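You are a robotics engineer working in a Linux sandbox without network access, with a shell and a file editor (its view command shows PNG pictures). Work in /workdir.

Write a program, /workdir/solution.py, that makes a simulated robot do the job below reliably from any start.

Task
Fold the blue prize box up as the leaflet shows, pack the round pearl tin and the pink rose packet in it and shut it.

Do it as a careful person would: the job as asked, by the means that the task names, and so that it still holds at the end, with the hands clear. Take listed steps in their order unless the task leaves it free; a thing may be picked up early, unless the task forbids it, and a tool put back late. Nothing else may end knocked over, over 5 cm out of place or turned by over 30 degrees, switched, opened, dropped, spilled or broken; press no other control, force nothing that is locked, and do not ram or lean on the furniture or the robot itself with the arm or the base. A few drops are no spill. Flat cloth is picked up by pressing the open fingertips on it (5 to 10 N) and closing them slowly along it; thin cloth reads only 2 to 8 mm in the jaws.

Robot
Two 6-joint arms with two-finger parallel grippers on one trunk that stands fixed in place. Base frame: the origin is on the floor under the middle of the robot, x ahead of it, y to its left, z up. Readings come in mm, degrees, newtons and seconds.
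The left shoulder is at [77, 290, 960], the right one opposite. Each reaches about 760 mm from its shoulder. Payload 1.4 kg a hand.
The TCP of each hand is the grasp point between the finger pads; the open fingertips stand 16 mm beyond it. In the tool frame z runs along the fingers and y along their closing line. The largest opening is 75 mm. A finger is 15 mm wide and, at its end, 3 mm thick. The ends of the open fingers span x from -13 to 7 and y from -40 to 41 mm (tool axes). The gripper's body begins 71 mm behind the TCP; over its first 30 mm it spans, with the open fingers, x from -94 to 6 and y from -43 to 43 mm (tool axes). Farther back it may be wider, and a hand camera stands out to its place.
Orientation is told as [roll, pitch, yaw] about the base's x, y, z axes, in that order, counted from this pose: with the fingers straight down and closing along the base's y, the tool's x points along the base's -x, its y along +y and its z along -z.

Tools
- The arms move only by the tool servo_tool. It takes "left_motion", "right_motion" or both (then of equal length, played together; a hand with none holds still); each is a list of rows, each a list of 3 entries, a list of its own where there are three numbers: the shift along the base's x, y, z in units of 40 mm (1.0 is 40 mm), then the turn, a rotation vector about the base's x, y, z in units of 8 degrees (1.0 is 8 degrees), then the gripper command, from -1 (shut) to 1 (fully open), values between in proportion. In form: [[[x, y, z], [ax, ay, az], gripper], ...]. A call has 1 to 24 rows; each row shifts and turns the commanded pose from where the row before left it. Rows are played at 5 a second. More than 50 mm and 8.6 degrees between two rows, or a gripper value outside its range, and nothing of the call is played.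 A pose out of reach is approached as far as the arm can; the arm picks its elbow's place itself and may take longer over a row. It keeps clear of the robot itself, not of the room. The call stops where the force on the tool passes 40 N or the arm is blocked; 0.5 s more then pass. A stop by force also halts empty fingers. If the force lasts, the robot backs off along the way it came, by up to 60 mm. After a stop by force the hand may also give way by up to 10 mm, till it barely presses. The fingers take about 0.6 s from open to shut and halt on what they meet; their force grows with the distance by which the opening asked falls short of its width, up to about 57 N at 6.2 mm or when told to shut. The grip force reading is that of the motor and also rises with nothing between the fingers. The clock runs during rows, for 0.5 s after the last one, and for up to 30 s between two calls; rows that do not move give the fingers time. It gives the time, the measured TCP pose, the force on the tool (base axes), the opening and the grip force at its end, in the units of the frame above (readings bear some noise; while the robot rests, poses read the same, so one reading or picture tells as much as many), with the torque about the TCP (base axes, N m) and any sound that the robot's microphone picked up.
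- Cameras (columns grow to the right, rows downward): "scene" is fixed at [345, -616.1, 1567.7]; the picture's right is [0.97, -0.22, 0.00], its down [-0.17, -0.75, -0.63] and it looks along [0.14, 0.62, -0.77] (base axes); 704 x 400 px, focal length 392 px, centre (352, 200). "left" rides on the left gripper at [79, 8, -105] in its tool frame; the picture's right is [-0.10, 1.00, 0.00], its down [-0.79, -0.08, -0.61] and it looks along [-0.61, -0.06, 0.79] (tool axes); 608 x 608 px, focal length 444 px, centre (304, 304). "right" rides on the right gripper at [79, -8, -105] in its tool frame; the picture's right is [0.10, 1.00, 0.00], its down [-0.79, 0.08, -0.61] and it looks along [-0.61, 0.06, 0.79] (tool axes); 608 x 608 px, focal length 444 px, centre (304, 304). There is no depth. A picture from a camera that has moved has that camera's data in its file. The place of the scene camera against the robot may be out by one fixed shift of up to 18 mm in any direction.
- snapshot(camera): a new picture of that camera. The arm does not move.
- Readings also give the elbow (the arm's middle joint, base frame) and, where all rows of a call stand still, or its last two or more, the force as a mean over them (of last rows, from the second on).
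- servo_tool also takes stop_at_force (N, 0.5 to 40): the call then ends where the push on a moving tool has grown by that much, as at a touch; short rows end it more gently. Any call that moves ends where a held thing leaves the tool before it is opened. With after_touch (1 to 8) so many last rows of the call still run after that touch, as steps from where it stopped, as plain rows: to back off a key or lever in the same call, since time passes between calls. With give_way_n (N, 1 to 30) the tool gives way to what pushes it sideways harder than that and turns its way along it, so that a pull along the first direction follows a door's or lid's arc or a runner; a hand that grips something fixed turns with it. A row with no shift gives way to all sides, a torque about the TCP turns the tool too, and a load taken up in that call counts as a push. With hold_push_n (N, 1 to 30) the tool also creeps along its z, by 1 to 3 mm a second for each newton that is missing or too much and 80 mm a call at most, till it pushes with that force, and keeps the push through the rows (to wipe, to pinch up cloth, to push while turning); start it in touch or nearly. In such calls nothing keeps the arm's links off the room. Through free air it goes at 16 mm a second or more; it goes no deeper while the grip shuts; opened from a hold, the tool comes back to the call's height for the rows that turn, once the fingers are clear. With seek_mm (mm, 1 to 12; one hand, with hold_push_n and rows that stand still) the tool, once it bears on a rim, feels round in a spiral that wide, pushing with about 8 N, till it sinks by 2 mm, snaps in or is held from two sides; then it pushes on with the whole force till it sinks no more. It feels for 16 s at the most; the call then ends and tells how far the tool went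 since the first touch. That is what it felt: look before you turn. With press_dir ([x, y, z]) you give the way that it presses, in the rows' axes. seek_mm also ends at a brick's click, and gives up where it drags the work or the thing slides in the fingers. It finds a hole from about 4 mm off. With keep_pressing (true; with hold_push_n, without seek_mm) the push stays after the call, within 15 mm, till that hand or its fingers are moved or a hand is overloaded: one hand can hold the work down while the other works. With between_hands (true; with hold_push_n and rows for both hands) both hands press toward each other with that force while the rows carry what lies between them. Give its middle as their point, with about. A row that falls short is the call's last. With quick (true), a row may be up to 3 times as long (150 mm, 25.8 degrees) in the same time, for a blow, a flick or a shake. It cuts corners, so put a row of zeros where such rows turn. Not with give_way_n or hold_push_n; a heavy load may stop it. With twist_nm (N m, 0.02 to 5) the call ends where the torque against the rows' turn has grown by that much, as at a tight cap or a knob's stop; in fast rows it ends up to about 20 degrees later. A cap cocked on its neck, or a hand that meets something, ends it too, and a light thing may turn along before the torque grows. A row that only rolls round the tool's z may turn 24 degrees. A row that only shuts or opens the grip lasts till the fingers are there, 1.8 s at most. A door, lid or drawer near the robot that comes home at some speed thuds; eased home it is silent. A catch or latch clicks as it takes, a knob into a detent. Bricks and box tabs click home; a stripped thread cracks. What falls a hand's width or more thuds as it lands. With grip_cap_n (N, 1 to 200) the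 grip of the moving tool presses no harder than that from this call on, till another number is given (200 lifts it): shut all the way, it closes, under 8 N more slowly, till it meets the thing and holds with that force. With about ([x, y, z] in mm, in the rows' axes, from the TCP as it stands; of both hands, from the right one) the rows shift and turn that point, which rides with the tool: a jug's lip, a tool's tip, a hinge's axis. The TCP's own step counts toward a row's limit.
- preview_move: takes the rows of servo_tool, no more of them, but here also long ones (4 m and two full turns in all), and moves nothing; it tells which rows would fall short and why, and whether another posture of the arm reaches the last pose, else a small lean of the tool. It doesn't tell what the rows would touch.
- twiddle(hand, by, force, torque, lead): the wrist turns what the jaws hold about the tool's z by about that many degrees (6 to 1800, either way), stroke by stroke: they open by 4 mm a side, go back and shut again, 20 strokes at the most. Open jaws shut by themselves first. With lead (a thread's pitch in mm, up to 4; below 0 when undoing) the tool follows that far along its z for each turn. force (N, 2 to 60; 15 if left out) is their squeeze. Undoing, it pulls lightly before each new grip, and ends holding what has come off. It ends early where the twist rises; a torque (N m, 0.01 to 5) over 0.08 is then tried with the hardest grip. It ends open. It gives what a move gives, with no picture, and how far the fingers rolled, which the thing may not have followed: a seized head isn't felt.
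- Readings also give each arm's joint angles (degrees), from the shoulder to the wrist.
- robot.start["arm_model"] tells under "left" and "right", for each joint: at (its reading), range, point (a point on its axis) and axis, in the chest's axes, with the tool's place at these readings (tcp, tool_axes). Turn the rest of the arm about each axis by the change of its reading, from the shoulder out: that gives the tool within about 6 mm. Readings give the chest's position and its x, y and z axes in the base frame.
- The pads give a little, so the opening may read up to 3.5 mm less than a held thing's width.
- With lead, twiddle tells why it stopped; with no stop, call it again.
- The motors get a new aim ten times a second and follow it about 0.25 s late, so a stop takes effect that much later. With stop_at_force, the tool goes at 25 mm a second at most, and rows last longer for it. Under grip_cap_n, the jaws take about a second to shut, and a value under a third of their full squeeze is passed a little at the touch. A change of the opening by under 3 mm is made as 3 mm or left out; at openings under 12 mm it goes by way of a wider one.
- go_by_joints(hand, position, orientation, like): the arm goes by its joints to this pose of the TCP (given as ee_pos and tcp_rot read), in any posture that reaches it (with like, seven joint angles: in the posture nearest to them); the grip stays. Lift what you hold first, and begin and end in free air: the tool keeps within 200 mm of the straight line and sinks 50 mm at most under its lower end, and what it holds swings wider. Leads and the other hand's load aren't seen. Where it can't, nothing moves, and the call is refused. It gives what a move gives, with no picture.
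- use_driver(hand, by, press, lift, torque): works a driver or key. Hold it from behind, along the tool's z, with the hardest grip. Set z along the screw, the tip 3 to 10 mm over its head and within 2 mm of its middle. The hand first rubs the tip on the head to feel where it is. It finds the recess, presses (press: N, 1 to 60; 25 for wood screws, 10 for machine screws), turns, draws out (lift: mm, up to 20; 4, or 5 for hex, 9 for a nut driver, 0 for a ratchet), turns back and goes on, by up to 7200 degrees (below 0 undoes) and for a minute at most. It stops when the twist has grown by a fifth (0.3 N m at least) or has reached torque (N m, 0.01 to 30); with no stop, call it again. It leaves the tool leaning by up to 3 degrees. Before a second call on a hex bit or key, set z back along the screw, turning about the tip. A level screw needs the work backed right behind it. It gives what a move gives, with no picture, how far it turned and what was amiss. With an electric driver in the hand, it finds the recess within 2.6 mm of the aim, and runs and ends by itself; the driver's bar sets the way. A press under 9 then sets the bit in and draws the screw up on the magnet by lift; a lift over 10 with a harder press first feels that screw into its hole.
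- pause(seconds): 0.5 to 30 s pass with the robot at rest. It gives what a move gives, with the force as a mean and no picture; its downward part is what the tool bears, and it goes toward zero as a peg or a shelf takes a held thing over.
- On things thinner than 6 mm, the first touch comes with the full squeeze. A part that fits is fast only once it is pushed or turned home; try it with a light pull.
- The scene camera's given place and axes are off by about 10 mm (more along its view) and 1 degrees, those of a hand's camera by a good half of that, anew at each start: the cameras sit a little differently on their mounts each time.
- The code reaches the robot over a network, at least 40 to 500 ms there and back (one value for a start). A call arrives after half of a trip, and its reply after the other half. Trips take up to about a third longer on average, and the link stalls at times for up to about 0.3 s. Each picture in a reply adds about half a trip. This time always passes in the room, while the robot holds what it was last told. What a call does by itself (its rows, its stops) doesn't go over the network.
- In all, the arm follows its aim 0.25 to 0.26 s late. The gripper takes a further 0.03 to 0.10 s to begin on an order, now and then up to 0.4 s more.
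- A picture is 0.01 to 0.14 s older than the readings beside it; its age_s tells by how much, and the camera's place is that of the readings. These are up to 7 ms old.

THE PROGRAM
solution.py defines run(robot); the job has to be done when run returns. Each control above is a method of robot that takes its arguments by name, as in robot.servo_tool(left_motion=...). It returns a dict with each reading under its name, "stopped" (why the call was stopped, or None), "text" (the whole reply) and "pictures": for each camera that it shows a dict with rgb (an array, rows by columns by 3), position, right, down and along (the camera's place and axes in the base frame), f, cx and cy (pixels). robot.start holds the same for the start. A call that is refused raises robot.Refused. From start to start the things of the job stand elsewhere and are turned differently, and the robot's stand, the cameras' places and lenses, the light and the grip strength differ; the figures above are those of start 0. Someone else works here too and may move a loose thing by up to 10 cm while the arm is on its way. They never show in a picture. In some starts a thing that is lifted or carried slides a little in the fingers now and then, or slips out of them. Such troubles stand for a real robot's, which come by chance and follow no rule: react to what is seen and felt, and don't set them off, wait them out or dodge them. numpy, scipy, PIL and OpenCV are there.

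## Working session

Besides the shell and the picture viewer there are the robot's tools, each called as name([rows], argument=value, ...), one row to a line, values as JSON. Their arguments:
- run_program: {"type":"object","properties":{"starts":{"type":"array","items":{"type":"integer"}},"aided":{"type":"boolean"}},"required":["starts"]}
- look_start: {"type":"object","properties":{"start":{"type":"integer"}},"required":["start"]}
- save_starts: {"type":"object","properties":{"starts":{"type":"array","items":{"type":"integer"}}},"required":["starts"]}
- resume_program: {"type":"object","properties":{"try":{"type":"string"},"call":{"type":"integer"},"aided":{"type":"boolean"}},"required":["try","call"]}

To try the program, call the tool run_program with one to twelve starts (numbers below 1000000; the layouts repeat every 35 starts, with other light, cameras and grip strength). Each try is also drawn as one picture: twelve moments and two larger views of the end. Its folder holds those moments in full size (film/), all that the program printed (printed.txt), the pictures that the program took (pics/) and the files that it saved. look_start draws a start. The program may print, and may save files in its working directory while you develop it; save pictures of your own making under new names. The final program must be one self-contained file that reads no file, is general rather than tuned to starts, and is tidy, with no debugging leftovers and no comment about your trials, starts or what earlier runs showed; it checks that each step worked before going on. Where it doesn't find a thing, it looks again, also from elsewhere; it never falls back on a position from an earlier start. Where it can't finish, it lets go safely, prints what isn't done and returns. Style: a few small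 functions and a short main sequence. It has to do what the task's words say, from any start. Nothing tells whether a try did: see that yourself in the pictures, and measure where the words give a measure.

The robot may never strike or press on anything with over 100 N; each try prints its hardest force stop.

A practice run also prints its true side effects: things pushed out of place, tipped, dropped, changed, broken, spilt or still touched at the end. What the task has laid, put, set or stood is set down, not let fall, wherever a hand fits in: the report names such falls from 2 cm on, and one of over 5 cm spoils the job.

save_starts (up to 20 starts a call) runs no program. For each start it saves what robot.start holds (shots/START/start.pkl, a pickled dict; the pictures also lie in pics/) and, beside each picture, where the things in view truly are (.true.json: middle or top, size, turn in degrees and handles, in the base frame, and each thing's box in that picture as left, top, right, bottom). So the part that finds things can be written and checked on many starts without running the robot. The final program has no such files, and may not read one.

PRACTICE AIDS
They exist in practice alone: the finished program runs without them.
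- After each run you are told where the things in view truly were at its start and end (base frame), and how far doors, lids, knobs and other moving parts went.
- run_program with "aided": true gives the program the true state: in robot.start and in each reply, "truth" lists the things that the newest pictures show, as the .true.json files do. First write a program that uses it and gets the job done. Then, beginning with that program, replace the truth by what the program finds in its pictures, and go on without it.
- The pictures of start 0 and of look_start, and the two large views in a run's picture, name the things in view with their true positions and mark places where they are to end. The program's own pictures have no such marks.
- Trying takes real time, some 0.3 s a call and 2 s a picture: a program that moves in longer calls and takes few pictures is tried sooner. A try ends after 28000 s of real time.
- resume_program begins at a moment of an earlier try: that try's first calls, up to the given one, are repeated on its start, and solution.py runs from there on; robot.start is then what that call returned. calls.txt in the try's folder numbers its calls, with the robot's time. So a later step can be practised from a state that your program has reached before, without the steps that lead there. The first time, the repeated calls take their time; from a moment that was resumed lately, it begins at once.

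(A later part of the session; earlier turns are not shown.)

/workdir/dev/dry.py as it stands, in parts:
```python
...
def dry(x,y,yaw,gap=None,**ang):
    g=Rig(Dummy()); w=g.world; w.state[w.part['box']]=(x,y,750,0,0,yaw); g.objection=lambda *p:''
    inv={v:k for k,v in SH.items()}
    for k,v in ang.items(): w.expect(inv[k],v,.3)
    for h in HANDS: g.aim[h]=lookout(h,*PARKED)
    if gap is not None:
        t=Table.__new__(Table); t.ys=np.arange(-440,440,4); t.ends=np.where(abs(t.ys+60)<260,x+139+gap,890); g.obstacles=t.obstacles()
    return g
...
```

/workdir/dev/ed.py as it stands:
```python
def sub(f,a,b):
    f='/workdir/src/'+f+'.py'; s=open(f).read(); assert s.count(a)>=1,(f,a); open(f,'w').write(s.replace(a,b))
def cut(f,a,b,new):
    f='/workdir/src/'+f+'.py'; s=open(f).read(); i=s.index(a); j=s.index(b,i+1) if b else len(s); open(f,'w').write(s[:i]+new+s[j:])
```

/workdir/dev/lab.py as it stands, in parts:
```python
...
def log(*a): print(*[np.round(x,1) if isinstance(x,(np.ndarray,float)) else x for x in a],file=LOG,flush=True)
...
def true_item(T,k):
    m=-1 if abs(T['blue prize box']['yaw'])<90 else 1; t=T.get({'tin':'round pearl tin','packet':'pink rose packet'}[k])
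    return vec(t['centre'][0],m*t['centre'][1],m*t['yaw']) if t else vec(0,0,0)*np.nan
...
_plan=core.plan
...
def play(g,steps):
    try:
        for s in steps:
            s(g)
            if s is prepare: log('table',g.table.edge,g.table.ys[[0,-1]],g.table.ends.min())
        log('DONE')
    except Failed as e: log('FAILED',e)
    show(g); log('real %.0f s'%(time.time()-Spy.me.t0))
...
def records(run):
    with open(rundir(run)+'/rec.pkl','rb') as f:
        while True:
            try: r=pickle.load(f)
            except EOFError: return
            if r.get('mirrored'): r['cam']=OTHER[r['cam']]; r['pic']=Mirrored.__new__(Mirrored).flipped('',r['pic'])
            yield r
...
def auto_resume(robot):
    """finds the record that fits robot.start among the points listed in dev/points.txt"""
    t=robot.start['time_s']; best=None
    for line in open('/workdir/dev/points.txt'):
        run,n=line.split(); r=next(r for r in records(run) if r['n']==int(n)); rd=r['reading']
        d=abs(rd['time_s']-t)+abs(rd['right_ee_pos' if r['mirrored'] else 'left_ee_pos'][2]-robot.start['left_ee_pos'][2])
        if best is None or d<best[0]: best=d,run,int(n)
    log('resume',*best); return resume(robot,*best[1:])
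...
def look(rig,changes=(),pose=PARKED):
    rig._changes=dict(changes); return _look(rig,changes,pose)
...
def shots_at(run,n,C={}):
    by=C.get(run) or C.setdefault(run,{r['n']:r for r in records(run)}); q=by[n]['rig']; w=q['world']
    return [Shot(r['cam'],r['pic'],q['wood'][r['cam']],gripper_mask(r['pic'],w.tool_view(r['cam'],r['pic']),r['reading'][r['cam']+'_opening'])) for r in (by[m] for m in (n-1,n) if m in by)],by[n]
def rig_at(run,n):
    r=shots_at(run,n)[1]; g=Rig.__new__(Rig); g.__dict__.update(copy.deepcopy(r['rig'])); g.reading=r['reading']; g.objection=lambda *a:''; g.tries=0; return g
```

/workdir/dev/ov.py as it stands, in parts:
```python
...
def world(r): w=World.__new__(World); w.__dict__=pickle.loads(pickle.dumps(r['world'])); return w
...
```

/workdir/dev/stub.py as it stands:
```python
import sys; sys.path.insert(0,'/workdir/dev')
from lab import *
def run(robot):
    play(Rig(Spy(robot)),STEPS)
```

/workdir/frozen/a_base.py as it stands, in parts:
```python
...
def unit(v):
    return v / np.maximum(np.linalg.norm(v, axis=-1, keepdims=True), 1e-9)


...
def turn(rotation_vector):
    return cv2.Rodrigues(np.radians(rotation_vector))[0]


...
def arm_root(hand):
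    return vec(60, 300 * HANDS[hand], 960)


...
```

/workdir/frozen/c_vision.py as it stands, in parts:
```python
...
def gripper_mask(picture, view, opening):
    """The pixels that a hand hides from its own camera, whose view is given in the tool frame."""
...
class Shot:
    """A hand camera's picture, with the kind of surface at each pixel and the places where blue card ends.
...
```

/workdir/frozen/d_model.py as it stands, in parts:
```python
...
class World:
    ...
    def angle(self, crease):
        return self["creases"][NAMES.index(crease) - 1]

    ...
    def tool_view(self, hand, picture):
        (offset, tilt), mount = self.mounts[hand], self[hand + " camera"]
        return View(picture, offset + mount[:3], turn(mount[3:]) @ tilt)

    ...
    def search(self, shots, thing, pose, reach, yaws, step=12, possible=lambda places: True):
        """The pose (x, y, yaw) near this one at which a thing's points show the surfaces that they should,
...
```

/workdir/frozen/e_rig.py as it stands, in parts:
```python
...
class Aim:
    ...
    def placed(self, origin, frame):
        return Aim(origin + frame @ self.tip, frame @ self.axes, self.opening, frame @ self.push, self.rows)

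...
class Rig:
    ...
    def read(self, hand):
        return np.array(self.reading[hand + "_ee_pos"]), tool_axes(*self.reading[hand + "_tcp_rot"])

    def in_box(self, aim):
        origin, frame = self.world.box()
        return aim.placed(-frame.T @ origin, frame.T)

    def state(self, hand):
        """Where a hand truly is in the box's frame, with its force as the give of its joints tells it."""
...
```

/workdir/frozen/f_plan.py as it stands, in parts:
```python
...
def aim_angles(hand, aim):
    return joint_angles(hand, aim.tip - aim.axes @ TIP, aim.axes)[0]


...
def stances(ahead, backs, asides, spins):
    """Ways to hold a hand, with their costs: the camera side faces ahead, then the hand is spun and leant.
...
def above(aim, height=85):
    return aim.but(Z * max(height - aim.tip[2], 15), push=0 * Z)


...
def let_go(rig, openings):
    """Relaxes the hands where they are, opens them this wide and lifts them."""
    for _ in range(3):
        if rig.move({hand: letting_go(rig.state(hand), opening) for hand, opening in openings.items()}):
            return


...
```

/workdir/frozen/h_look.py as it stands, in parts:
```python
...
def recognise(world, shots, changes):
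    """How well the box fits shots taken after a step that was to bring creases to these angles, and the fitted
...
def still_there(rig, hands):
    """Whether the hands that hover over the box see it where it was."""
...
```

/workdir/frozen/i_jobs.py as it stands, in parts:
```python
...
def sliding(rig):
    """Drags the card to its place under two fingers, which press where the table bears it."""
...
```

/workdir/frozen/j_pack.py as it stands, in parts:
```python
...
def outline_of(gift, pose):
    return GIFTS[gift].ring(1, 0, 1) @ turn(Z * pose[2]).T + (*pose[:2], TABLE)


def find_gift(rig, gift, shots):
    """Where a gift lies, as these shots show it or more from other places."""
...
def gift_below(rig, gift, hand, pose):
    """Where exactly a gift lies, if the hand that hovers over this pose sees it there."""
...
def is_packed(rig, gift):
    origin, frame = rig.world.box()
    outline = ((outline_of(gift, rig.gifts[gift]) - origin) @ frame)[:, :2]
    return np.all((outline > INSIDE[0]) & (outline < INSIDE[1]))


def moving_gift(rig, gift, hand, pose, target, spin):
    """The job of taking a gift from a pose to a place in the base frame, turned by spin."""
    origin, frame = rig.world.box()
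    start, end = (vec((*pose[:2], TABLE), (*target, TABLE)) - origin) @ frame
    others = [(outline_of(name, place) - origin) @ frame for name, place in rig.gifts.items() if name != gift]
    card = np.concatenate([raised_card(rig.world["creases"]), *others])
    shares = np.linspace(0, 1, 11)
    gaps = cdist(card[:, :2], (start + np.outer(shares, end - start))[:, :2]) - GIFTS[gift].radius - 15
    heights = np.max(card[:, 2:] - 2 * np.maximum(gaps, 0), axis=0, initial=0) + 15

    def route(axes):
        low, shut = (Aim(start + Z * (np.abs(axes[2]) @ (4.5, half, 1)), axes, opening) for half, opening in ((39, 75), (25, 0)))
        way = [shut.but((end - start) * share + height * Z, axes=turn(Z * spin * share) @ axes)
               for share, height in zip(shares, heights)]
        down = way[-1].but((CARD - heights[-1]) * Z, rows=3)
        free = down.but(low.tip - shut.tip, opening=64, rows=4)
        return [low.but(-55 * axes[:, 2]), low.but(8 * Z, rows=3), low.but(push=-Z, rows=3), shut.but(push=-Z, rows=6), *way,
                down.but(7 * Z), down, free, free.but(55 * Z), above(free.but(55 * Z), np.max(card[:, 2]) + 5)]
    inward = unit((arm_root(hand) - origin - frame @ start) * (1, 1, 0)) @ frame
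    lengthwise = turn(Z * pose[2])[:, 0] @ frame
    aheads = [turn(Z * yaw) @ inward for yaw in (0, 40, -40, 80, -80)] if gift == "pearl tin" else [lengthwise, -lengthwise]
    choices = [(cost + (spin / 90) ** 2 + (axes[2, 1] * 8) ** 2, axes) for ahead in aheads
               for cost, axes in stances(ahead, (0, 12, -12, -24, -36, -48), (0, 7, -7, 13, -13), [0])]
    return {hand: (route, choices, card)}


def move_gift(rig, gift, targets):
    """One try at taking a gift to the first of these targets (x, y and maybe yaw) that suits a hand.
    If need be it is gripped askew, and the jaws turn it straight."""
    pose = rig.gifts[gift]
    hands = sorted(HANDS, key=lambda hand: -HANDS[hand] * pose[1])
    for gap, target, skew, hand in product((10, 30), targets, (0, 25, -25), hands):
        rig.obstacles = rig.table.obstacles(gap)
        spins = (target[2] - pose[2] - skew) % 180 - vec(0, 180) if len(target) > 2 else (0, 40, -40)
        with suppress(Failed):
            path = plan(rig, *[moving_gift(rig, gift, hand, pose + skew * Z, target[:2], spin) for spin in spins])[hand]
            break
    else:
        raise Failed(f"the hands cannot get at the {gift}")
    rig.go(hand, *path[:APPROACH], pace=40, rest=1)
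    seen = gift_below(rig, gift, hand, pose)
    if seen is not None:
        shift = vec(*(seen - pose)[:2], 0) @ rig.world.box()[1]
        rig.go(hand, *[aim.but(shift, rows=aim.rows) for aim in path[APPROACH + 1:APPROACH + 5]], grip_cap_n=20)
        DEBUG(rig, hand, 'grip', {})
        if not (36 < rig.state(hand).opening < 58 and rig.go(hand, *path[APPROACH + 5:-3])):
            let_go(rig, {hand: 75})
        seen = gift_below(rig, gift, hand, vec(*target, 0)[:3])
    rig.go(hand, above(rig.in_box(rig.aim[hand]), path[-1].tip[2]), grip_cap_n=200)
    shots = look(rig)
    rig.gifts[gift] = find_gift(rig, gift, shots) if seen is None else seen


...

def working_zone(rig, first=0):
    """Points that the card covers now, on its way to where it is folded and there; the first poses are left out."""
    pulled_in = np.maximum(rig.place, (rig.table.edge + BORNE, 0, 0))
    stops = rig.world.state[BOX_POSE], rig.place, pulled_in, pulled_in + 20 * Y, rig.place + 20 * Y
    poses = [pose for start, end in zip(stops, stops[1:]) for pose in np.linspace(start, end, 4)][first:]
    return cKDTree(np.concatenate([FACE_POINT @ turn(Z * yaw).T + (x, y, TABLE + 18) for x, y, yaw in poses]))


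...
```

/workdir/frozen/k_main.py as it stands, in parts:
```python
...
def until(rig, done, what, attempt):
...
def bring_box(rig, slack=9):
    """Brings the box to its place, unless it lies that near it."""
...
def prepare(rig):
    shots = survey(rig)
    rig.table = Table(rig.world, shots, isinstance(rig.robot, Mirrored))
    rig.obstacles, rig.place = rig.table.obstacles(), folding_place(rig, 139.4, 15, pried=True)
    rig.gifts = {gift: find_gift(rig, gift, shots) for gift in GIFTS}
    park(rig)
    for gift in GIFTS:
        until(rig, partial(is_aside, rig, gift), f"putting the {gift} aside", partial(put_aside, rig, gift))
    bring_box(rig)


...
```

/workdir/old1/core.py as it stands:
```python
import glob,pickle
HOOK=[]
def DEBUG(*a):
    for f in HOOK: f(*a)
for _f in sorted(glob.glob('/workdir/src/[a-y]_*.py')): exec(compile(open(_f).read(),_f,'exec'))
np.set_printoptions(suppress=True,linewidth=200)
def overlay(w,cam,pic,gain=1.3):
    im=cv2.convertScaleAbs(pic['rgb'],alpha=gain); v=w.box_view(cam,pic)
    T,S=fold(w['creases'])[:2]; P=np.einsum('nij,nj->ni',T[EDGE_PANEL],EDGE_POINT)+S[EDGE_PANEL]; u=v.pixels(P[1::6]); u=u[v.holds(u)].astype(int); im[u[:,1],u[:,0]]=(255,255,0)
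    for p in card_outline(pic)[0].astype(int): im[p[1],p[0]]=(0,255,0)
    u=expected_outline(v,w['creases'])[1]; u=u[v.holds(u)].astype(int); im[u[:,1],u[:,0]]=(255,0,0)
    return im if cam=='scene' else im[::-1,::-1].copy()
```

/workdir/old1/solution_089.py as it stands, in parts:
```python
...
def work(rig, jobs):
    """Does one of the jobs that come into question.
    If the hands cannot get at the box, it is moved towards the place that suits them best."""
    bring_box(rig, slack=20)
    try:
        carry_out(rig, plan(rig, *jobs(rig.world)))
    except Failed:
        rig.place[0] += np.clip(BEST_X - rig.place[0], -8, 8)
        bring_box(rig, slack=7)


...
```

```bash
cd /workdir; cat src/d_model.py
```

```text
# ---------------------------------------------------------------- what is where

PLAY = 0.15         # how far the joints stray from their usual faults in any one picture
BOX_POSE = [0, 1, 5]


class World:
    """A Kalman estimate of the arms' faults, the cameras' mounts, the box's pose and its crease angles."""

    def __init__(self):
        spreads = {"box": [15, 15, 0.3, 0.05, 0.05, 3], "creases": [0.05] * (len(NAMES) - 1)}
        for hand in HANDS:
            spreads.update({hand: ARM_SPREAD, hand + " camera": [6, 4.5, 6] + [0.6] * 3, hand + " play": [PLAY] * 6})
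        ends = np.cumsum([len(spread) for spread in spreads.values()])
        self.part = {name: np.arange(end - len(spread), end) for (name, spread), end in zip(spreads.items(), ends)}
        self.state = np.zeros(ends[-1])
        self.state[2] = TABLE
        self.cover = np.diag(np.concatenate(list(spreads.values())) ** 2.0)
        self.mounts, self.locked = {}, []

    def __getitem__(self, name):
        return self.state[self.part[name]]

    def reset(self, index, values, spreads):
        """Replaces a part of the estimate by a fresh guess."""
        self.state[index] = values
        self.cover[index, :] = self.cover[:, index] = 0
        self.cover[index, index] = np.square(spreads)

    def loosen(self, shift):
        """Allows for the box having shifted by about this much, and its started creases having settled."""
        self.cover[BOX_POSE, BOX_POSE] += np.square([shift, shift, shift / 3])
        started = self.part["creases"][(self["creases"] > 3) & ~np.isin(NAMES[1:], self.locked)]
        self.cover[started, started] += (shift / 3) ** 2

    def expect(self, crease, angle, spread):
        if crease not in self.locked:
            self.reset(self.part["creases"][NAMES.index(crease) - 1], angle, spread)

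    def lock(self, angles):
        for crease, angle in angles.items():
            self.expect(crease, angle, 0.05)
            self.locked.append(crease)

    def angle(self, crease):
        return self["creases"][NAMES.index(crease) - 1]

    def box(self):
        pose = self["box"]
        return pose[:3], turn([pose[3], pose[4], 0]) @ turn(Z * pose[5])

    def true_pose(self, hand, position, axes):
        error = fault_effects(hand, position, axes) @ self[hand]
        return position + error[:3], turn(error[3:]) @ axes

    def read_pose(self, hand, position, axes):
        """What the arm reads when its TCP is truly at this pose."""
        error = fault_effects(hand, position, axes) @ self[hand]
        error = fault_effects(hand, position - error[:3], turn(-error[3:]) @ axes) @ self[hand]
        return position - error[:3], turn(-error[3:]) @ axes

    def camera(self, shot):
        """A shot's true view in the base frame, and how the state shifts and turns it (6 rows)."""
        hand, (position, axes) = shot.hand, given_pose(shot.picture)
        (offset, tilt), mount = self.mounts[hand], self[hand + " camera"]
        tool = axes @ tilt.T
        tcp = position - tool @ offset
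        faults, effects = fault_effects(hand, tcp, tool), np.zeros((6, len(self.state)))
        error = faults @ self[hand] + faults[:, :6] @ self[hand + " play"]
        tool = turn(error[3:]) @ tool
        lever = tool @ (offset + mount[:3])
        faults[:3] += np.radians(np.cross(faults[3:].T, lever)).T
        effects[:, self.part[hand]], effects[:, self.part[hand + " play"]] = faults, faults[:, :6]
        effects[:, self.part[hand + " camera"]] = np.kron(np.eye(2), tool)
        return View(shot.picture, tcp + error[:3] + lever, tool @ turn(mount[3:]) @ tilt), effects

    def box_view(self, shot):
        view, (origin, frame) = self.camera(shot)[0], self.box()
        return View(shot.picture, frame.T @ (view.position - origin), frame.T @ view.axes)

    def tool_view(self, hand, picture):
        (offset, tilt), mount = self.mounts[hand], self[hand + " camera"]
        return View(picture, offset + mount[:3], turn(mount[3:]) @ tilt)

    def solve(self, prior, misses, slopes, weights):
        """One Gauss-Newton step from the state so far; gives the covariance that goes with it."""
        weighted = slopes.T * weights
        cover = np.linalg.solve(np.eye(len(prior)) + self.cover @ weighted @ slopes, self.cover)
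        self.state = prior - cover @ weighted @ (misses + slopes @ (prior - self.state))
        return (cover + cover.T) / 2

    def see_fingers(self, hand, picture, opening):
        """Finds how a hand's camera sits on its mount from its own open fingers."""
        (offset, tilt), prior = self.mounts[hand], self.state.copy()
        nominal = View(picture, offset, tilt)
        shifts, scores = zip(*[find_fingertip(picture, nominal, side, opening) for side in (1, -1)])
        if min(scores) < 0.3 or np.linalg.norm(shifts[0] - shifts[1]) > 45:
            return False
        ends = np.array([vec(3, side * (opening / 2 + 1), 9) for side in (1, -1)])
        seen = nominal.pixels(ends) + shifts
        for _ in range(3):
            view = self.tool_view(hand, picture)
            slopes = np.zeros((4, len(prior)))
            twice = np.repeat(ends, 2, axis=0)
            pulls = pixel_slopes(view, twice, np.tile(np.eye(2), (2, 1)))
            slopes[:, self.part[hand + " camera"]] = -twist_slopes(pulls, twice - view.position)
            cover = self.solve(prior, (view.pixels(ends) - seen).ravel(), slopes, np.ones(4))
        self.cover = cover
        return True

    def edge_misses(self, shot, index, pixels, normals):
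        """How far the edge samples lie beyond the pixels matched to them, and how the state changes that."""
        view, effects = self.camera(shot)
        (origin, frame), (turns, shifts, directions, hinges) = self.box(), fold(self["creases"])
        panels = EDGE_PANEL[index]
        local = np.einsum("nij,nj->ni", turns[panels], EDGE_POINT[index]) + shifts[panels]
        points = local @ frame.T + origin
        pulls = pixel_slopes(view, points, normals)
        slopes = -twist_slopes(pulls, points - view.position) @ effects
        slopes[:, self.part["box"]] = twist_slopes(pulls, points - origin)
        swings = np.radians(np.cross(directions, local[:, None] - hinges))
        slopes[:, self.part["creases"]] = np.einsum("nki,ni->nk", swings, pulls @ frame) * CARRIED_BY[panels]
        return np.sum((view.pixels(points) - pixels) * normals, axis=1), slopes

    def matches(self, shot, scale):
        """The edges expected in a shot: misses, slopes, weights, panels, lengths and whether they are seen."""
        index, pixels, normals, lengths = expected_edges(shot, self.box_view(shot), self["creases"])
        seen, gaps = shot.nearest_edges(pixels, normals, 5 + 3 * scale)
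        misses, slopes = self.edge_misses(shot, index, seen, normals)
        weights = lengths / 16 / (1 + (gaps / (2 * scale + 1.5)) ** 4) / (scale ** 2 + misses ** 2)
        inside, outside = (shot.kind_at(pixels + step * normals) == BLUE for step in (-3.5, 3.5))
        return misses, slopes, weights, EDGE_PANEL[index], lengths, (gaps < 3) | (inside & ~outside)

    def fit(self, shots, scales=(20, 12, 8, 5, 3, 2, 1, 1)):
        """Fits the estimate to the card's edges in one shot from each hand, or from one of them.
        Gives for each panel the length of edge that is expected and the length that is seen."""
        for shot in shots:
            self.reset(self.part[shot.hand + " play"], 0, PLAY)
        prior = self.state.copy()
        for scale in scales:
            *terms, panels, lengths, seen = map(np.concatenate, zip(*[self.matches(shot, scale) for shot in shots]))
            cover = self.solve(prior, *terms)
        self.cover = cover
        return np.bincount(panels, lengths, len(NAMES)), np.bincount(panels, lengths * seen, len(NAMES))

    def search(self, shots, thing, pose, reach, yaws, step=12, possible=lambda places: True):
        """The pose (x, y, yaw) near this one at which a thing's points show the surfaces that they should,
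        and its score, which is about 1 for one clear sighting."""
        (points, rewards), views = thing, [self.camera(shot)[0] for shot in shots]
        for _ in range(3):
            places = grid(*[np.arange(-way, way + 0.1, step) for way in reach], [TABLE]) + (*pose[:2], 0)
            scores = np.zeros((len(yaws), len(places)))
            for (k, yaw), (shot, view) in product(enumerate(yaws), zip(shots, views)):
                kinds = shot.kind_at(view.pixels(places[:, None] + points @ turn(Z * (pose[2] + yaw)).T))
                scores[k] += np.maximum(rewards[range(len(points)), kinds].mean(axis=1), 0) ** 3
            scores *= possible(places)
            k, place = np.unravel_index(np.argmax(scores), scores.shape)
            pose, reach, step = vec(*places[place, :2], pose[2] + yaws[k]), (step, step), step / 3
            yaws = np.linspace(-1, 1, 7) * (yaws[1] - yaws[0]) if len(yaws) > 1 else [0]
        return pose, np.cbrt(np.max(scores))

    def search_box(self, shots, reach):
        """Puts the box where its shape covers the most blue and the least table."""
        points = card_points(self["creases"])[::9]
        box = points, np.tile(vec(-1, 1, -0.3, -0.3, 0), (len(points), 1))
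        self.reset(BOX_POSE, self.search(shots, box, self.state[BOX_POSE], reach, range(-48, 49, 12), 20)[0], (15, 15, 4))


def pixel_slopes(view, points, normals):
    """How far the points' pixels move along the normals for a shift of the points."""
    local = view.local(points)
    along = -np.sum(normals * local[:, :2], axis=1) / local[:, 2]
    return np.c_[normals, along] * (view.focal / local[:, 2:]) @ view.axes.T


def twist_slopes(pulls, levers):
    return np.c_[pulls, np.radians(np.cross(levers, pulls))]
```

```bash
cd /workdir; cat src/a_base.py; cd dev; python - <<'EOF'
from lab import *
for run,ns in (('100_start65',(347,351,368)),('100_start72',(368,371,391,394,414,425,429,439))):
  for r in records(run):
    if r['n'] in ns:
        h=r['cam']; rd=r['reading']; print(run,r['n'],h,rd[h+'_joint angles'],rd[h+'_wrist_force'],rd[h+'_ee_pos'],np.round(true_item(r['truth'],'tin')))
EOF
```

```text
"""Fold the blue prize box, pack the pearl tin and the rose packet in it and shut it.

Lengths are in mm and angles in degrees. In the box's frame the origin is under the middle of its floor,
x points away from the robot, y towards the front wall and z up.
"""
import re
from contextlib import suppress
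from copy import deepcopy
from functools import partial
from itertools import product

import cv2
import numpy as np
from scipy.spatial import cKDTree
from scipy.spatial.distance import cdist
from scipy.spatial.transform import Rotation

HANDS = {"left": 1, "right": -1}
OTHER = {"left": "right", "right": "left"}
X, Y, Z = np.eye(3)
TABLE = 750.0       # height of its top


class Failed(Exception):
    """A step of the job could not be done."""


# ---------------------------------------------------------------- geometry

def vec(*values):
    return np.array(values, float)


def unit(v):
    return v / np.maximum(np.linalg.norm(v, axis=-1, keepdims=True), 1e-9)


def grid(*ranges):
    return np.stack(np.meshgrid(*ranges, indexing="ij"), axis=-1).reshape(-1, len(ranges)).astype(float)


def turn(rotation_vector):
    return cv2.Rodrigues(np.radians(rotation_vector))[0]


def turn_vector(matrix):
    return Rotation.from_matrix(matrix).as_rotvec(degrees=True)


def tool_axes(roll, pitch, yaw):
    return Rotation.from_euler("xyz", [roll, pitch, yaw], degrees=True).as_matrix() @ np.diag([-1.0, 1, -1])


# ---------------------------------------------------------------- arms

TIP = vec(1.5, 0, 16)           # middle of the shut fingers' end, in the tool frame
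UPPER_ARM, FOREARM, WRIST, TOOL = vec(0, 0, 264), vec(-60, 0, 245), vec(0, 0, 74), vec(44, 0, 166.5)
JOINT_MIN, JOINT_MAX = vec(-148, -88, 32, -88, 2, -118), vec(173, 118, 175, 88, 178, 118)

STIFFNESS = np.radians(vec(80, 80, 80, 10, 10, 10))     # N m a degree
STICKING = vec(0.2, 0.4, 0.45, 0.3, 0.3, 0.3)           # how far each joint trails its command
FLEX = 0.07                                             # give that the joints' readings miss, as a share


def arm_root(hand):
    return vec(60, 300 * HANDS[hand], 960)


def joint_angles(hand, position, axes):
    """The joint angles for a TCP pose, and how much farther the arm could stretch."""
    side = HANDS[hand]
    wrist = position - axes @ TOOL - arm_root(hand)
    out = unit(wrist * (1, 1, 0))
    across = np.cross(Z, out)
    link = unit(axes[:, 2] - (axes[:, 2] @ across) * across)
    end = wrist - WRIST[2] * link - 20 * out
    upper, fore, span = UPPER_ARM[2], np.linalg.norm(FOREARM), np.linalg.norm(end)
    bend = np.arccos(np.clip((span ** 2 - upper ** 2 - fore ** 2) / (2 * upper * fore), -1, 1))
    shoulder = np.arctan2(end @ out, end[2]) - np.arctan2(fore * np.sin(bend), upper + fore * np.cos(bend))
    elbow = bend + np.arctan2(-FOREARM[0], FOREARM[2])
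    pitch = np.arctan2(link @ out, link[2]) % (2 * np.pi) - shoulder - elbow
    neutral = np.cross(across, link)
    roll = np.arctan2(np.cross(axes[:, 0], neutral) @ axes[:, 2], neutral @ axes[:, 0])
    angles = (-side * np.arctan2(out[1], out[0]), shoulder, elbow, pitch,
              np.pi / 2 + side * np.arcsin(axes[:, 2] @ across), side * roll)
    return np.degrees(angles), upper + fore - span


def joint_lines(hand, angles):
    """Direction of, and a point on, each joint's axis, and the TCP's pose."""
    side = HANDS[hand]
    links = (0 * X, 20 * X, UPPER_ARM, FOREARM, WRIST, 0 * X)
    hinges = (-side * Z, Y, Y, Y, -side * X, -side * Z)
    point, frame, directions, points = arm_root(hand), np.eye(3), [], []
    for link, hinge, angle in zip(links, hinges, angles - vec(0, 0, 0, 0, 90, 0)):
        point = point + frame @ link
        directions.append(frame @ hinge)
        points.append(point)
        frame = frame @ turn(hinge * angle)
    return np.array(directions), np.array(points), (point + frame @ TOOL, frame)


def give_per_newton(hand, angles):
    """How far each joint's command must lead it for the fingertips to push along x, y or z."""
    directions, points, (position, axes) = joint_lines(hand, angles)
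    return np.cross(directions, position + axes @ TIP - points) / 1000 / STIFFNESS[:, None] * (1 + FLEX)


# Spread of an arm's faults: joint offsets, sag under weight (3 joints), play in the wrist (2), shift of its root.
ARM_SPREAD = np.r_[1, 1, 1, 2, 1.3, 2, [0.15] * 3, [0.3] * 2, [1.0] * 3]


def fault_effects(hand, position, axes):
    """Shift and turn of the TCP (6 rows) for a unit of each of the arm's faults."""
    directions, points, _ = joint_lines(hand, joint_angles(hand, position, axes)[0])
    masses = ((1, 1.4, (points[1] + points[2]) / 2), (2, 1.0, (points[2] + points[3]) / 2),
              (3, 0.45, 0.3 * points[3] + 0.7 * points[4]), (4, 1.1, points[4] + axes @ vec(5, 0, 65)))
    load = np.array([sum(9.81e-3 * mass * np.cross(Z, centre - points[j]) @ directions[j]
                         for last, mass, centre in masses if last >= j) for j in range(6)])
    joints = np.c_[np.radians(np.cross(directions, position - points)), directions].T
    return np.c_[joints, joints[:, 1:4] * load[1:4], joints[:, 3:5] * np.tanh(load[3:5] / 0.1), np.eye(6)[:, :3]]


100_start65 347 left [2.2, 57.7, 0.0, 48.7, 53.4, 89.7, -0.3] [-3.1, 0.8, 1.4] [596.5, 278.7, 848.5] [ 632.  272. -129.]
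100_start65 351 left [2.6, 73.8, 0.0, 20.0, 68.0, 90.2, 0.6] [8.0, -0.9, -1.6] [614.6, 275.0, 835.1] [ 628.  348. -128.]
100_start65 368 left [-5.0, 56.8, 0.0, 50.3, 52.3, 89.7, -0.1] [-2.5, 0.1, 1.6] [594.1, 345.5, 848.9] [ 628.  348. -128.]
100_start72 368 left [4.9, 55.1, 0.0, 52.9, 53.0, 80.2, -42.4] [3.8, 0.2, 1.7] [594.5, 254.7, 852.1] [ 621.  237. -172.]
100_start72 371 left [6.5, 67.8, 0.0, 31.1, 65.3, 81.4, -40.4] [-9.7, 1.2, -1.3] [606.5, 241.6, 839.0] [ 696.  249. -174.]
100_start72 391 left [2.6, 58.3, 0.0, 52.5, 37.5, 77.5, -38.4] [-1.5, 0.2, 1.2] [651.6, 263.5, 843.0] [ 696.  249. -174.]
100_start72 394 left [3.6, 76.9, 0.0, 16.2, 55.7, 79.1, -37.0] [-3.4, 0.5, 0.6] [679.0, 255.6, 840.9] [ 702.  233. -175.]
100_start72 414 left [0.9, 51.6, 0.0, 71.5, 15.4, 69.2, -35.4] [-2.4, -0.2, -0.4] [655.7, 255.3, 837.9] [ 702.  233. -175.]
100_start72 425 right [-7.7, 56.1, 0.0, 51.4, 44.9, 92.6, 8.0] [-3.1, 0.4, -0.1] [618.4, -377.3, 857.8] [427.  62. 145.]
100_start72 429 right [-9.2, 74.5, 0.0, 18.3, 62.0, 92.3, 6.8] [-11.6, 2.7, -2.3] [637.1, -394.6, 842.1] [427.  62. 145.]
100_start72 439 right [-7.5, 45.1, 0.0, 75.6, 20.1, 96.7, 10.2] [-3.4, 1.2, 0.5] [620.1, -385.4, 859.9] [427.  62. 145.]
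```

```bash
cd /workdir; cat dev/dry.py dev/t10.py; grep -l 'passed its' runs/09[6-9]*/log.txt runs/100*/log.txt | while read f; do echo "$f: $(grep -B6 'passed its' $f | grep '^==\|plan' | tail -2 | tr '\n' ' ')"; done
```

```text
from lab import *
import lab,sys
lab.LOG=sys.stdout
START=pickle.load(open('/workdir/shots/15/start.pkl','rb'))
class Dummy: start=START
def dry(x,y,yaw,gap=None,**ang):
    g=Rig(Dummy()); w=g.world; w.state[w.part['box']]=(x,y,750,0,0,yaw); g.objection=lambda *p:''
    inv={v:k for k,v in SH.items()}
    for k,v in ang.items(): w.expect(inv[k],v,.3)
    for h in HANDS: g.aim[h]=lookout(h,*PARKED)
    if gap is not None:
        t=Table.__new__(Table); t.ys=np.arange(-440,440,4); t.ends=np.where(abs(t.ys+60)<260,x+139+gap,890); g.obstacles=t.obstacles()
    return g
def diag(rig,*jobs):
    out=[]
    for job in jobs:
        L=[options(rig,h,*job[h]) for h in job]; s=' '.join(f'{h[0]}:{len(l)}' for h,l in zip(job,L))
        if len(L)==2 and all(L):
            C=sorted(product(*L),key=lambda c:c[0][0]+c[1][0])[:2500]; G=np.array([gap_between(c[0][2][::3],c[1][2][::3]) for c in C]); s+=f' maxgap {G.max():.0f}'
            for c,gp in zip(C,G):
                if gp>45: s+=f' cost {c[0][0]+c[1][0]:.1f} '+' | '.join(rpy(o[1][0].axes).replace('lean','').replace(' yaw ','') for o in c); break
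        elif all(L): s+=' '+rpy(L[0][0][1][0].axes)
        out.append(s)
    return ' || '.join(out)
def cost(rig,jobs):
    C=[(sum(o[0] for o in c),c) for job in jobs for c in product(*[options(rig,h,*job[h]) for h in job])]
    for k,c in sorted(C,key=lambda c:c[0])[:6000]:
        if len(c)==1 or gap_between(c[0][2][::3],c[1][2][::3])>40: return round(k,1)
    return '--'
def why(rig,hand,route,choices,card,top=2):
    box=rig.world.box(); tree=cKDTree(np.r_[card@box[1].T+box[0],rig.obstacles]); R=[]
    for c,axes in choices:
        path=route(axes); aims=[a.placed(*box) for a in path+[above(path[0])]]; aims+=by_joints(hand,aims[-1],lookout(hand,*PARKED),9)[:5]; M={}
        def put(k,v,i): M[k]=min(M.get(k,(99,0)),(round(v),i))
        for i,a in enumerate(aims):
            q=aim_angles(hand,a); p=q+give_per_newton(hand,q)@a.push; b=arm_balls(hand,q,a.opening)
            for j in range(6): put(f'q{j+1}',min(min(q[j],p[j])-JOINT_MIN[j],JOINT_MAX[j]-max(q[j],p[j])),i)
            put('body',body_gap(hand,b),i); put('card',2*np.min(tree.query(b[:,:3])[0]-b[:,3]),i); put('table',np.min((b[:,2]-b[:,3])[b[:,3]>11])-760,i)
            if a.push.any(): put('cbody',body_gap(hand,arm_balls(hand,p,a.opening))-6,i); put('lead',(MOST_LEAD-np.linalg.norm(joint_lines(hand,p)[2][0]+a.axes@TIP-a.tip))/2,i)
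        R.append((sorted((v,k) for k,v in M.items())[:3],rpy(axes)))
    for r in sorted(R,reverse=True)[:top]: print('   ',hand,r[1],' '.join(f'{k}={v[0]}@{v[1]}' for v,k in r[0]))
def explain(rig,*jobs):
    for job in jobs:
        for h in job:
            if len(options(rig,h,*job[h]))<3: why(rig,h,*job[h])
    return diag(rig,*jobs)
UP=dict(FS=86,NS=86); EARS=dict(FS=89,NS=89,FFE=90,NFE=90,FBE=88,NBE=88); TRAY=dict(EARS,front=90,rim=81,inner=98); WINGS=dict(TRAY,FW=93,NW=93)
A={'tFhook':({},lambda w:side_tilt(w,'far')),'tFpry':({},lambda w:side_tilt(w,'far')),'tNpry':({},lambda w:side_tilt(w,'near')),'tN2':(dict(FS=11),lambda w:side_tilt(w,'near')),'tF2':(dict(NS=11),lambda w:side_tilt(w,'far')),
 'sF':(dict(FS=11),lambda w:side_fold(w,'far',None)),'sNhook':(dict(FS=86),lambda w:side_fold(w,'near',10)),'sN':(dict(FS=86,NS=11),lambda w:side_fold(w,'near',None)),
 **{SH[e]:(UP,partial(ear_fold,ear=e)) for e in NAMES if 'ear' in e.split()},'roll':(EARS,front_roll)}
B={'tFW':(TRAY,lambda w:wing_tilt(w,'far')),'tNW':(TRAY,lambda w:wing_tilt(w,'near')),'FW':(dict(TRAY,FW=14),lambda w:wing_fold(w,'far',None)),'NWhook':(dict(TRAY,FW=93),lambda w:wing_fold(w,'near',10)),'NW':(dict(TRAY,FW=93,NW=14),lambda w:wing_fold(w,'near',None)),
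 'tB':(WINGS,back_tilt),'flap':(dict(WINGS,back=14),flap_fold),'back':(dict(WINGS,back=14,flap=70),back_fold),'shut':(dict(WINGS,back=44,lid=13,flap=70),lid_shut)}
from dry import *
import sys
class Got(Exception): pass
def go(*a,**k): raise Got(a[0],a[-1])
core.plan=lab._plan
def can(g,gift):
    g.go=go; t=time.time()
    try: pack(g,gift)
    except Got as e: return e.args[0][0]+' %.0fs'%(time.time()-t)
    except Failed: return 'NO %.0fs'%(time.time()-t)
if __name__=='__main__':
    g=rig_at('096_start46',372); print(can(g,'pearl tin'))
    g=rig_at('096_start46',21); r=shots_at('096_start46',25)[1]['rig']
    for k in ('table','place','gifts','obstacles'): setattr(g,k,r[k])
    core.move_gift=lambda rig,gift,t: print(t)
    put_aside(g,'pearl tin')
runs/096_start46/log.txt: == 32 moving the box t=57  plan 5s l lean(-15,19) yaw 33 o0 r lean(-0,-20) yaw -90 o0 
runs/099_start81/log.txt: == 34 moving the box t=74  plan 13s l lean(-15,19) yaw 33 o0 r lean(-0,-20) yaw -90 o0 
runs/100_start65/log.txt: == 344 packing the pearl tin t=734  plan 4s l lean(-24,2) yaw -4 o75 
runs/100_start72/log.txt: == 422 packing the rose packet t=855  plan 1s r lean(-22,9) yaw -22 o75 
```

```bash
cd /workdir; grep -A8 '^== 34' runs/099_start81/log.txt | cut -c1-200; cd dev; python - <<'EOF'
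from dry import *
def minel(g,P):
    return {h[0]:round(min(aim_angles(h,a.placed(*g.world.box()))[2] for a in p)) for h,p in P.items()}
g=rig_at('099_start81',34); P=lab._plan(g,*sliding(g)); print(minel(g,P)); 
for h,p in P.items():
    print(h,[tuple(np.round(aim_angles(h,a.placed(*g.world.box()))).astype(int).tolist()) for a in p[4::3]])
for x in (400,430):
  for S,y in ((A,15),(B,80)):
    out=[]
    for k,(ang,f) in S.items():
        g=dry(x,y,0,**ang)
        try: out.append(f'{k}:{min(minel(g,lab._plan(g,*f(g.world))).values())}')
        except Failed: out.append(k+':--')
    print(x,*out)
EOF
```

```text
== 34 moving the box t=74
 plan 13s l lean(-15,19) yaw 33 o0 r lean(-0,-20) yaw -90 o0
 glance 39 0.99 2116 (0.0,2.9,0.7) (1.6,2.8,-0.8)
   ! 40 ['stopped in row 13 (right hand): the force on the tool passed its limit at 40 N (the readings are from after the stop); the commanded pose is now the measured one']
42 . lag (-45,48) (-38,47) l(-116,223,5) r(-90,-114,8) x=437 y=-57 yaw=-2
42 . lag (-45,48) (-38,47) l(-116,223,5) r(-90,-114,8)
42 . lag (-45,48) (-38,47) l(-116,223,5) r(-90,-114,8)
look 47 0.99 (436,-48,-1) e(-1,9,0.7)
== 47 moving the box t=104
{'l': 62, 'r': 78}
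left [(31, 58, 68, 31, 79, 61), (28, 47, 94, 17, 78, 57), (16, 29, 128, 4, 74, 46)]
right [(-26, 52, 82, 54, 71, 68), (-20, 44, 101, 40, 71, 74), (-4, 30, 128, 21, 70, 92)]
400 tFhook:48 tFpry:48 tNpry:44 tN2:51 tF2:57 sF:57 sNhook:92 sN:92 FFE:44 FBE:51 NFE:103 NBE:99 roll:78
400 tFW:50 tNW:94 FW:55 NWhook:70 NW:70 tB:73 flap:53 back:67 shut:86
430 tFhook:41 tFpry:41 tNpry:43 tN2:42 tF2:41 sF:45 sNhook:82 sN:82 FFE:-- FBE:43 NFE:95 NBE:90 roll:66
430 tFW:53 tNW:99 FW:58 NWhook:57 NW:57 tB:65 flap:55 back:53 shut:75
```

```bash
cd /workdir; cat dev/ed.py dev/freeze.sh dev/x_r2.py dev/core.py; cd dev; cat > t11.py <<'EOF'
from lab import *
import re,glob
for d in sorted(glob.glob('/workdir/runs/100*')+glob.glob('/workdir/runs/099*')):
    run=d.split('/')[-1]; L=open(d+'/log.txt').read()
    n=int(re.findall(r'gift (\d+) packet',L)[-1]); m=int(re.findall(r'gift \d+ packet.*\n(?:.*\n)*?look (\d+)',L)[-1])
    by={r['n']:r for r in records(run) if r['n']>=n}; r=by[n]; q=r['rig']; w=q['world']
    def sh(r): return Shot(r['cam'],r['pic'],q['wood'][r['cam']],gripper_mask(r['pic'],w.tool_view(r['cam'],r['pic']),r['reading'][r['cam']+'_opening']))
    T=GIFTS['pearl tin']; p=q['gifts']['pearl tin']; out=[]
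    for shots in ([sh(r)],[sh(by[m-1]),sh(by[m])],[sh(r),sh(by[m-1]),sh(by[m])]):
        pose,score=w.search(shots,T.contrast,p,(24,24),T.yaws,6); e=w.search(shots,T.contrast,p-(84,0,0),(12,12),T.yaws,6)[1]; out.append('%.2f (%.0f,%.0f) empty %.2f'%(score,*(pose-p)[:2],e))
    print(run,r['cam'],*out,sep=' | ')
EOF
python t11.py
```

```text
def sub(f,a,b):
    f='/workdir/src/'+f+'.py'; s=open(f).read(); assert s.count(a)>=1,(f,a); open(f,'w').write(s.replace(a,b))
def cut(f,a,b,new):
    f='/workdir/src/'+f+'.py'; s=open(f).read(); i=s.index(a); j=s.index(b,i+1) if b else len(s); open(f,'w').write(s[:i]+new+s[j:])
#!/bin/bash
# freeze.sh [stub]: solution.py = logging stub on a frozen copy of src
cd /workdir; rm -rf frozen; cp -r src frozen
(echo "import os; os.environ['SRC']='/workdir/frozen'"; cat ${1:-dev/stub.py}) > solution.py
import sys; sys.path.insert(0,'/workdir/dev')
from lab import *
from PIL import Image
ST=[0]; IM=[]
def fine(rig,kind,a,paths=None):
    if kind=='left': ST[0]=int(a.split()[0])
HOOK.append(fine)
_play=Rig.play
def slow(s,rows,**o):
    if ST[0] not in (14,15): return _play(s,rows,**o)
    for k in range(len(rows['left'])):
        ok=_play(s,{h:r[k:k+1] for h,r in rows.items()},**o); A=true_angles(Spy.me.T); L=s.state('left'); R=s.state('right')
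        log('  >','L(%.0f,%.0f) F(%.1f,%.1f) o%.0f'%(*L.tip[1:],*L.push[1:],L.opening),'R(%.0f,%.0f,%.0f) F(%.0f,%.0f,%.0f) o%.0f'%(*R.tip,*R.push,R.opening),*['%.0f'%A[k] for k in TRAY],'box %.0f %.0f %.0f t%.0f'%(*true_box(Spy.me.T),Spy.me.T['blue prize box']['tilt']))
        if ST[0]==15 and k in (0,3,6): IM.append(np.concatenate([s.robot.snapshot(camera=h)['pictures'][h]['rgb'][:400:,60:560] for h in HANDS]))
    return ok
Rig.play=slow
def run(robot):
    g=auto_resume(robot); look(g,g._changes); play(g,[roll_front]); Image.fromarray(np.concatenate(IM,1)).save('/workdir/pics/a.png')
import os,glob,pickle,copy,time
HOOK=[]
def DEBUG(*a):
    for f in HOOK: f(*a)
for _f in sorted(glob.glob(os.environ.get('SRC','/workdir/src')+'/[a-y]_*.py')): exec(compile(open(_f).read(),_f,'exec'))
np.set_printoptions(suppress=True,linewidth=200)
def overlay(w,shot,gain=1.3):
    im=cv2.convertScaleAbs(shot.picture['rgb'],alpha=gain); v=w.box_view(shot); im[shot.kinds==HIDDEN]//=2; im[shot.kinds==HIDDEN,0]+=50
    for p in shot.edges.astype(int): im[p[1],p[0]]=(0,255,0)
    i,u,n,l=expected_edges(shot,v,w['creases']); gaps=shot.nearest_edges(u,n,8)[1] if len(u) else []
    for p,g in zip(u.astype(int),gaps): cv2.circle(im,tuple(map(int,p)),1,(255,255,0) if g<3 else (255,0,0),-1)
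    return im[::-1,::-1].copy()
099_start39 | right | 0.51 (5,5) empty 0.00 | 0.67 (0,0) empty 0.21 | 0.70 (4,-1) empty 0.21
099_start43 | right | 0.68 (1,2) empty 0.01 | 0.67 (-1,-4) empty 0.07 | 0.79 (1,2) empty 0.07
099_start48 | right | 0.68 (5,5) empty 0.11 | 0.60 (0,3) empty 0.21 | 0.79 (2,2) empty 0.21
099_start49 | right | 0.54 (2,5) empty 0.00 | 0.70 (-3,-2) empty 0.28 | 0.74 (2,-1) empty 0.28
099_start53 | right | 0.62 (1,-4) empty 0.00 | 0.60 (-3,-7) empty 0.17 | 0.72 (-1,-3) empty 0.17
099_start54 | left | 0.50 (-3,-2) empty 0.01 | 0.69 (-3,-6) empty 0.17 | 0.70 (-3,-1) empty 0.17
099_start58 | right | 0.58 (3,3) empty 0.21 | 0.67 (3,-3) empty 0.28 | 0.73 (4,0) empty 0.28
099_start59 | left | 0.68 (-3,2) empty 0.25 | 0.69 (-1,-1) empty 0.26 | 0.85 (-3,0) empty 0.30
099_start60 | right | 0.71 (5,8) empty 0.11 | 0.61 (3,0) empty 0.25 | 0.79 (2,5) empty 0.25
099_start61 | right | 0.51 (-1,3) empty 0.00 | 0.61 (1,-3) empty 0.24 | 0.67 (1,2) empty 0.24
099_start62 | right | 0.67 (1,3) empty 0.07 | 0.58 (-2,-1) empty 0.19 | 0.77 (1,3) empty 0.11
099_start81 | right | 0.64 (-1,0) empty 0.00 | 0.60 (-5,-5) empty 0.03 | 0.74 (-1,0) empty 0.03
100_start63 | right | 0.64 (10,-5) empty 0.07 | 0.62 (-2,-5) empty 0.03 | 0.67 (-4,1) empty 0.08
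100_start64 | left | 0.57 (-1,2) empty 0.07 | 0.67 (1,-5) empty 0.24 | 0.73 (-1,3) empty 0.24
100_start65 | right | 0.54 (1,-1) empty 0.00 | 0.58 (-4,-4) empty 0.31 | 0.62 (-2,-6) empty 0.31
100_start66 | right | 0.26 (18,-6) empty 0.17 | 0.17 (9,-23) empty 0.28 | 0.26 (18,-6) empty 0.28
100_start68 | right | 0.54 (1,4) empty 0.22 | 0.62 (0,-1) empty 0.13 | 0.71 (1,1) empty 0.24
100_start70 | right | 0.68 (5,7) empty 0.03 | 0.68 (1,-1) empty 0.22 | 0.71 (1,4) empty 0.22
100_start71 | right | 0.68 (-2,12) empty 0.28 | 0.71 (3,-1) empty 0.27 | 0.69 (-2,12) empty 0.32
100_start72 | right | 0.36 (10,-4) empty 0.06 | 0.47 (-15,9) empty 0.14 | 0.42 (2,2) empty 0.14
100_start73 | right | 0.65 (-4,6) empty 0.18 | 0.59 (-3,1) empty 0.26 | 0.73 (-3,5) empty 0.26
100_start74 | right | 0.54 (0,2) empty 0.00 | 0.64 (3,-7) empty 0.25 | 0.71 (1,1) empty 0.25
100_start75 | right | 0.58 (1,5) empty 0.19 | 0.64 (-1,-4) empty 0.17 | 0.69 (2,0) empty 0.31
100_start77 | left | 0.69 (2,0) empty 0.00 | 0.72 (0,-2) empty 0.28 | 0.84 (0,-2) empty 0.28
```

```bash
cd /workdir; cp -r src old1/src_100; cd dev; python - <<'EOF'
from ed import *
sub('j_pack','''    choices = [(cost + (spin / 90) ** 2 + (axes[2, 1] * 8) ** 2, axes) for ahead in aheads
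               for cost, axes in stances(ahead, (0, 12, -12, -24, -36, -48), (0, 7, -7, 13, -13), [0])]
    return {hand: (route, choices, card)}
''','''    choices = [(cost + (spin / 90) ** 2 + (axes[2, 1] * 8) ** 2 + stretch(axes) ** 2, axes) for ahead in aheads
               for cost, axes in stances(ahead, (0, 12, -12, -24, -36, -48), (0, 7, -7, 13, -13), [0])]
    return {hand: (route, choices, card)}


def carry_gift(rig, hand, way, release):
    """Carries a gripped gift along a way and sets it down.
    If the hand is held up or sees that the box has moved, it takes the gift back."""
    def holds():
        return 36 < rig.state(hand).opening < 58
    if all(holds() and rig.go(hand, *leg, rest=1) and still_there(rig, HANDS) for leg in (way[1:-1], way[-1:])):
        if rig.go(hand, *release):
            return
    elif holds():
        reached = np.argmin([np.linalg.norm(aim.tip - rig.state(hand).tip) for aim in way])
        rig.go(hand, *way[reached::-1])
    let_go(rig, {hand: 75})
''')
sub('j_pack','''    inward = unit((arm_root(hand) - origin - frame @ start)''','''
    def stretch(axes):
        return max(55 - aim_angles(hand, above(Aim(start, axes)).placed(origin, frame))[2], 0) / 6
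    inward = unit((arm_root(hand) - origin - frame @ start)''')
cut('j_pack','''        if not (36 < rig.state(hand).opening < 58 and''','def working_zone','''        carry_gift(rig, hand, path[APPROACH + 4:-6], path[-6:-3])
        tip, across = rig.aim[hand].tip, rig.aim[hand].axes[:, 1]
        seen = gift_below(rig, gift, hand, vec(*tip[:2], np.degrees(np.arctan2(-across[0], across[1]))))
    rig.go(hand, above(rig.in_box(rig.aim[hand]), path[-1].tip[2]), grip_cap_n=200)
    shots = look(rig, changes)
    rig.gifts[gift] = find_gift(rig, gift, shots) if seen is None else seen


def pack(rig, gift):
    """One try at packing a gift; if it slips, it may weigh the open lid down.
    A gift that was in the box before goes where the box goes, and is looked for if it is not seen there."""
    before, packed = rig.world.state[BOX_POSE], [name for name in GIFTS if is_packed(rig, name)]
    targets = [(before + turn(Z * before[2]) @ vec(*spot, 0)[:3])[:len(spot)] for spot in IN_BOX[gift]]
    others = np.concatenate([outline_of(name, pose) for name, pose in rig.gifts.items() if name != gift])
    move_gift(rig, gift, [target for target in targets if cdist(outline_of(gift, (*target, 0)), others).min() > 9],
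              back=0 if rig.world.angle("back") > 22 else 44, lid=11)
    bring_box(rig, slack=20)
    for name in packed:
        shots, now = look(rig), rig.world.state[BOX_POSE]
        rig.gifts[name] = now + turn(Z * (now[2] - before[2])) @ (rig.gifts[name] - before)
        if rig.world.search(shots, GIFTS[name].contrast, rig.gifts[name], (18, 18), [0], 6)[1] < 0.36:
            rig.gifts[name] = find_gift(rig, name, shots)


''')
sub('j_pack','def move_gift(rig, gift, targets):','def move_gift(rig, gift, targets, **changes):')
sub('k_main','''    for gift in GIFTS:
        until(rig, partial(is_packed''','''    bring_box(rig, slack=20)
    for gift in 2 * list(GIFTS):
        until(rig, partial(is_packed''')
EOF
cat points.txt | tail -3; echo "100_start66 452
100_start66 449" > points.txt
cat > x_p1.py <<'EOF'
import sys; sys.path.insert(0,'/workdir/dev')
from lab import *
def run(robot):
    g=auto_resume(robot); g.gifts['rose packet']=vec(529,-283,-97); look(g); play(g,[pack_gifts,shut_box])
EOF
python - <<'EOF'
from lab import *
import lab,sys
lab.LOG=sys.stdout
for run,n in (('100_start66',463),('100_start66',449),('100_start65',387),('100_start72',447),('100_start64',430)):
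    shots,r=shots_at(run,n); w=r['rig']['world']; t=time.time()
    s,g=recognise(w,shots,dict(back=0,lid=11)); print(run,n,round(s,2),g.state[BOX_POSE].round(),g.angle('back').round(),g.angle('lid').round(),round(time.time()-t,1))
EOF
```

```text
094_start16 160
094_start34 205
094_start31 213
100_start66 463 0.94 [377. 188.  -0.] -2.0 11.0 0.7
100_start66 449 0.84 [388.  83.   1.] 44.0 14.0 1.2
100_start65 387 0.78 [397.  82.  -0.] 43.0 12.0 1.2
100_start72 447 0.77 [386.  80.   1.] 44.0 13.0 1.2
100_start64 430 0.85 [389.  81.  -2.] 43.0 13.0 0.5
```

```bash
cd /workdir; bash dev/freeze.sh dev/x_p1.py; cat solution.py
```

```text
import os; os.environ['SRC']='/workdir/frozen'
import sys; sys.path.insert(0,'/workdir/dev')
from lab import *
def run(robot):
    g=auto_resume(robot); g.gifts['rose packet']=vec(529,-283,-97); look(g); play(g,[pack_gifts,shut_box])
```

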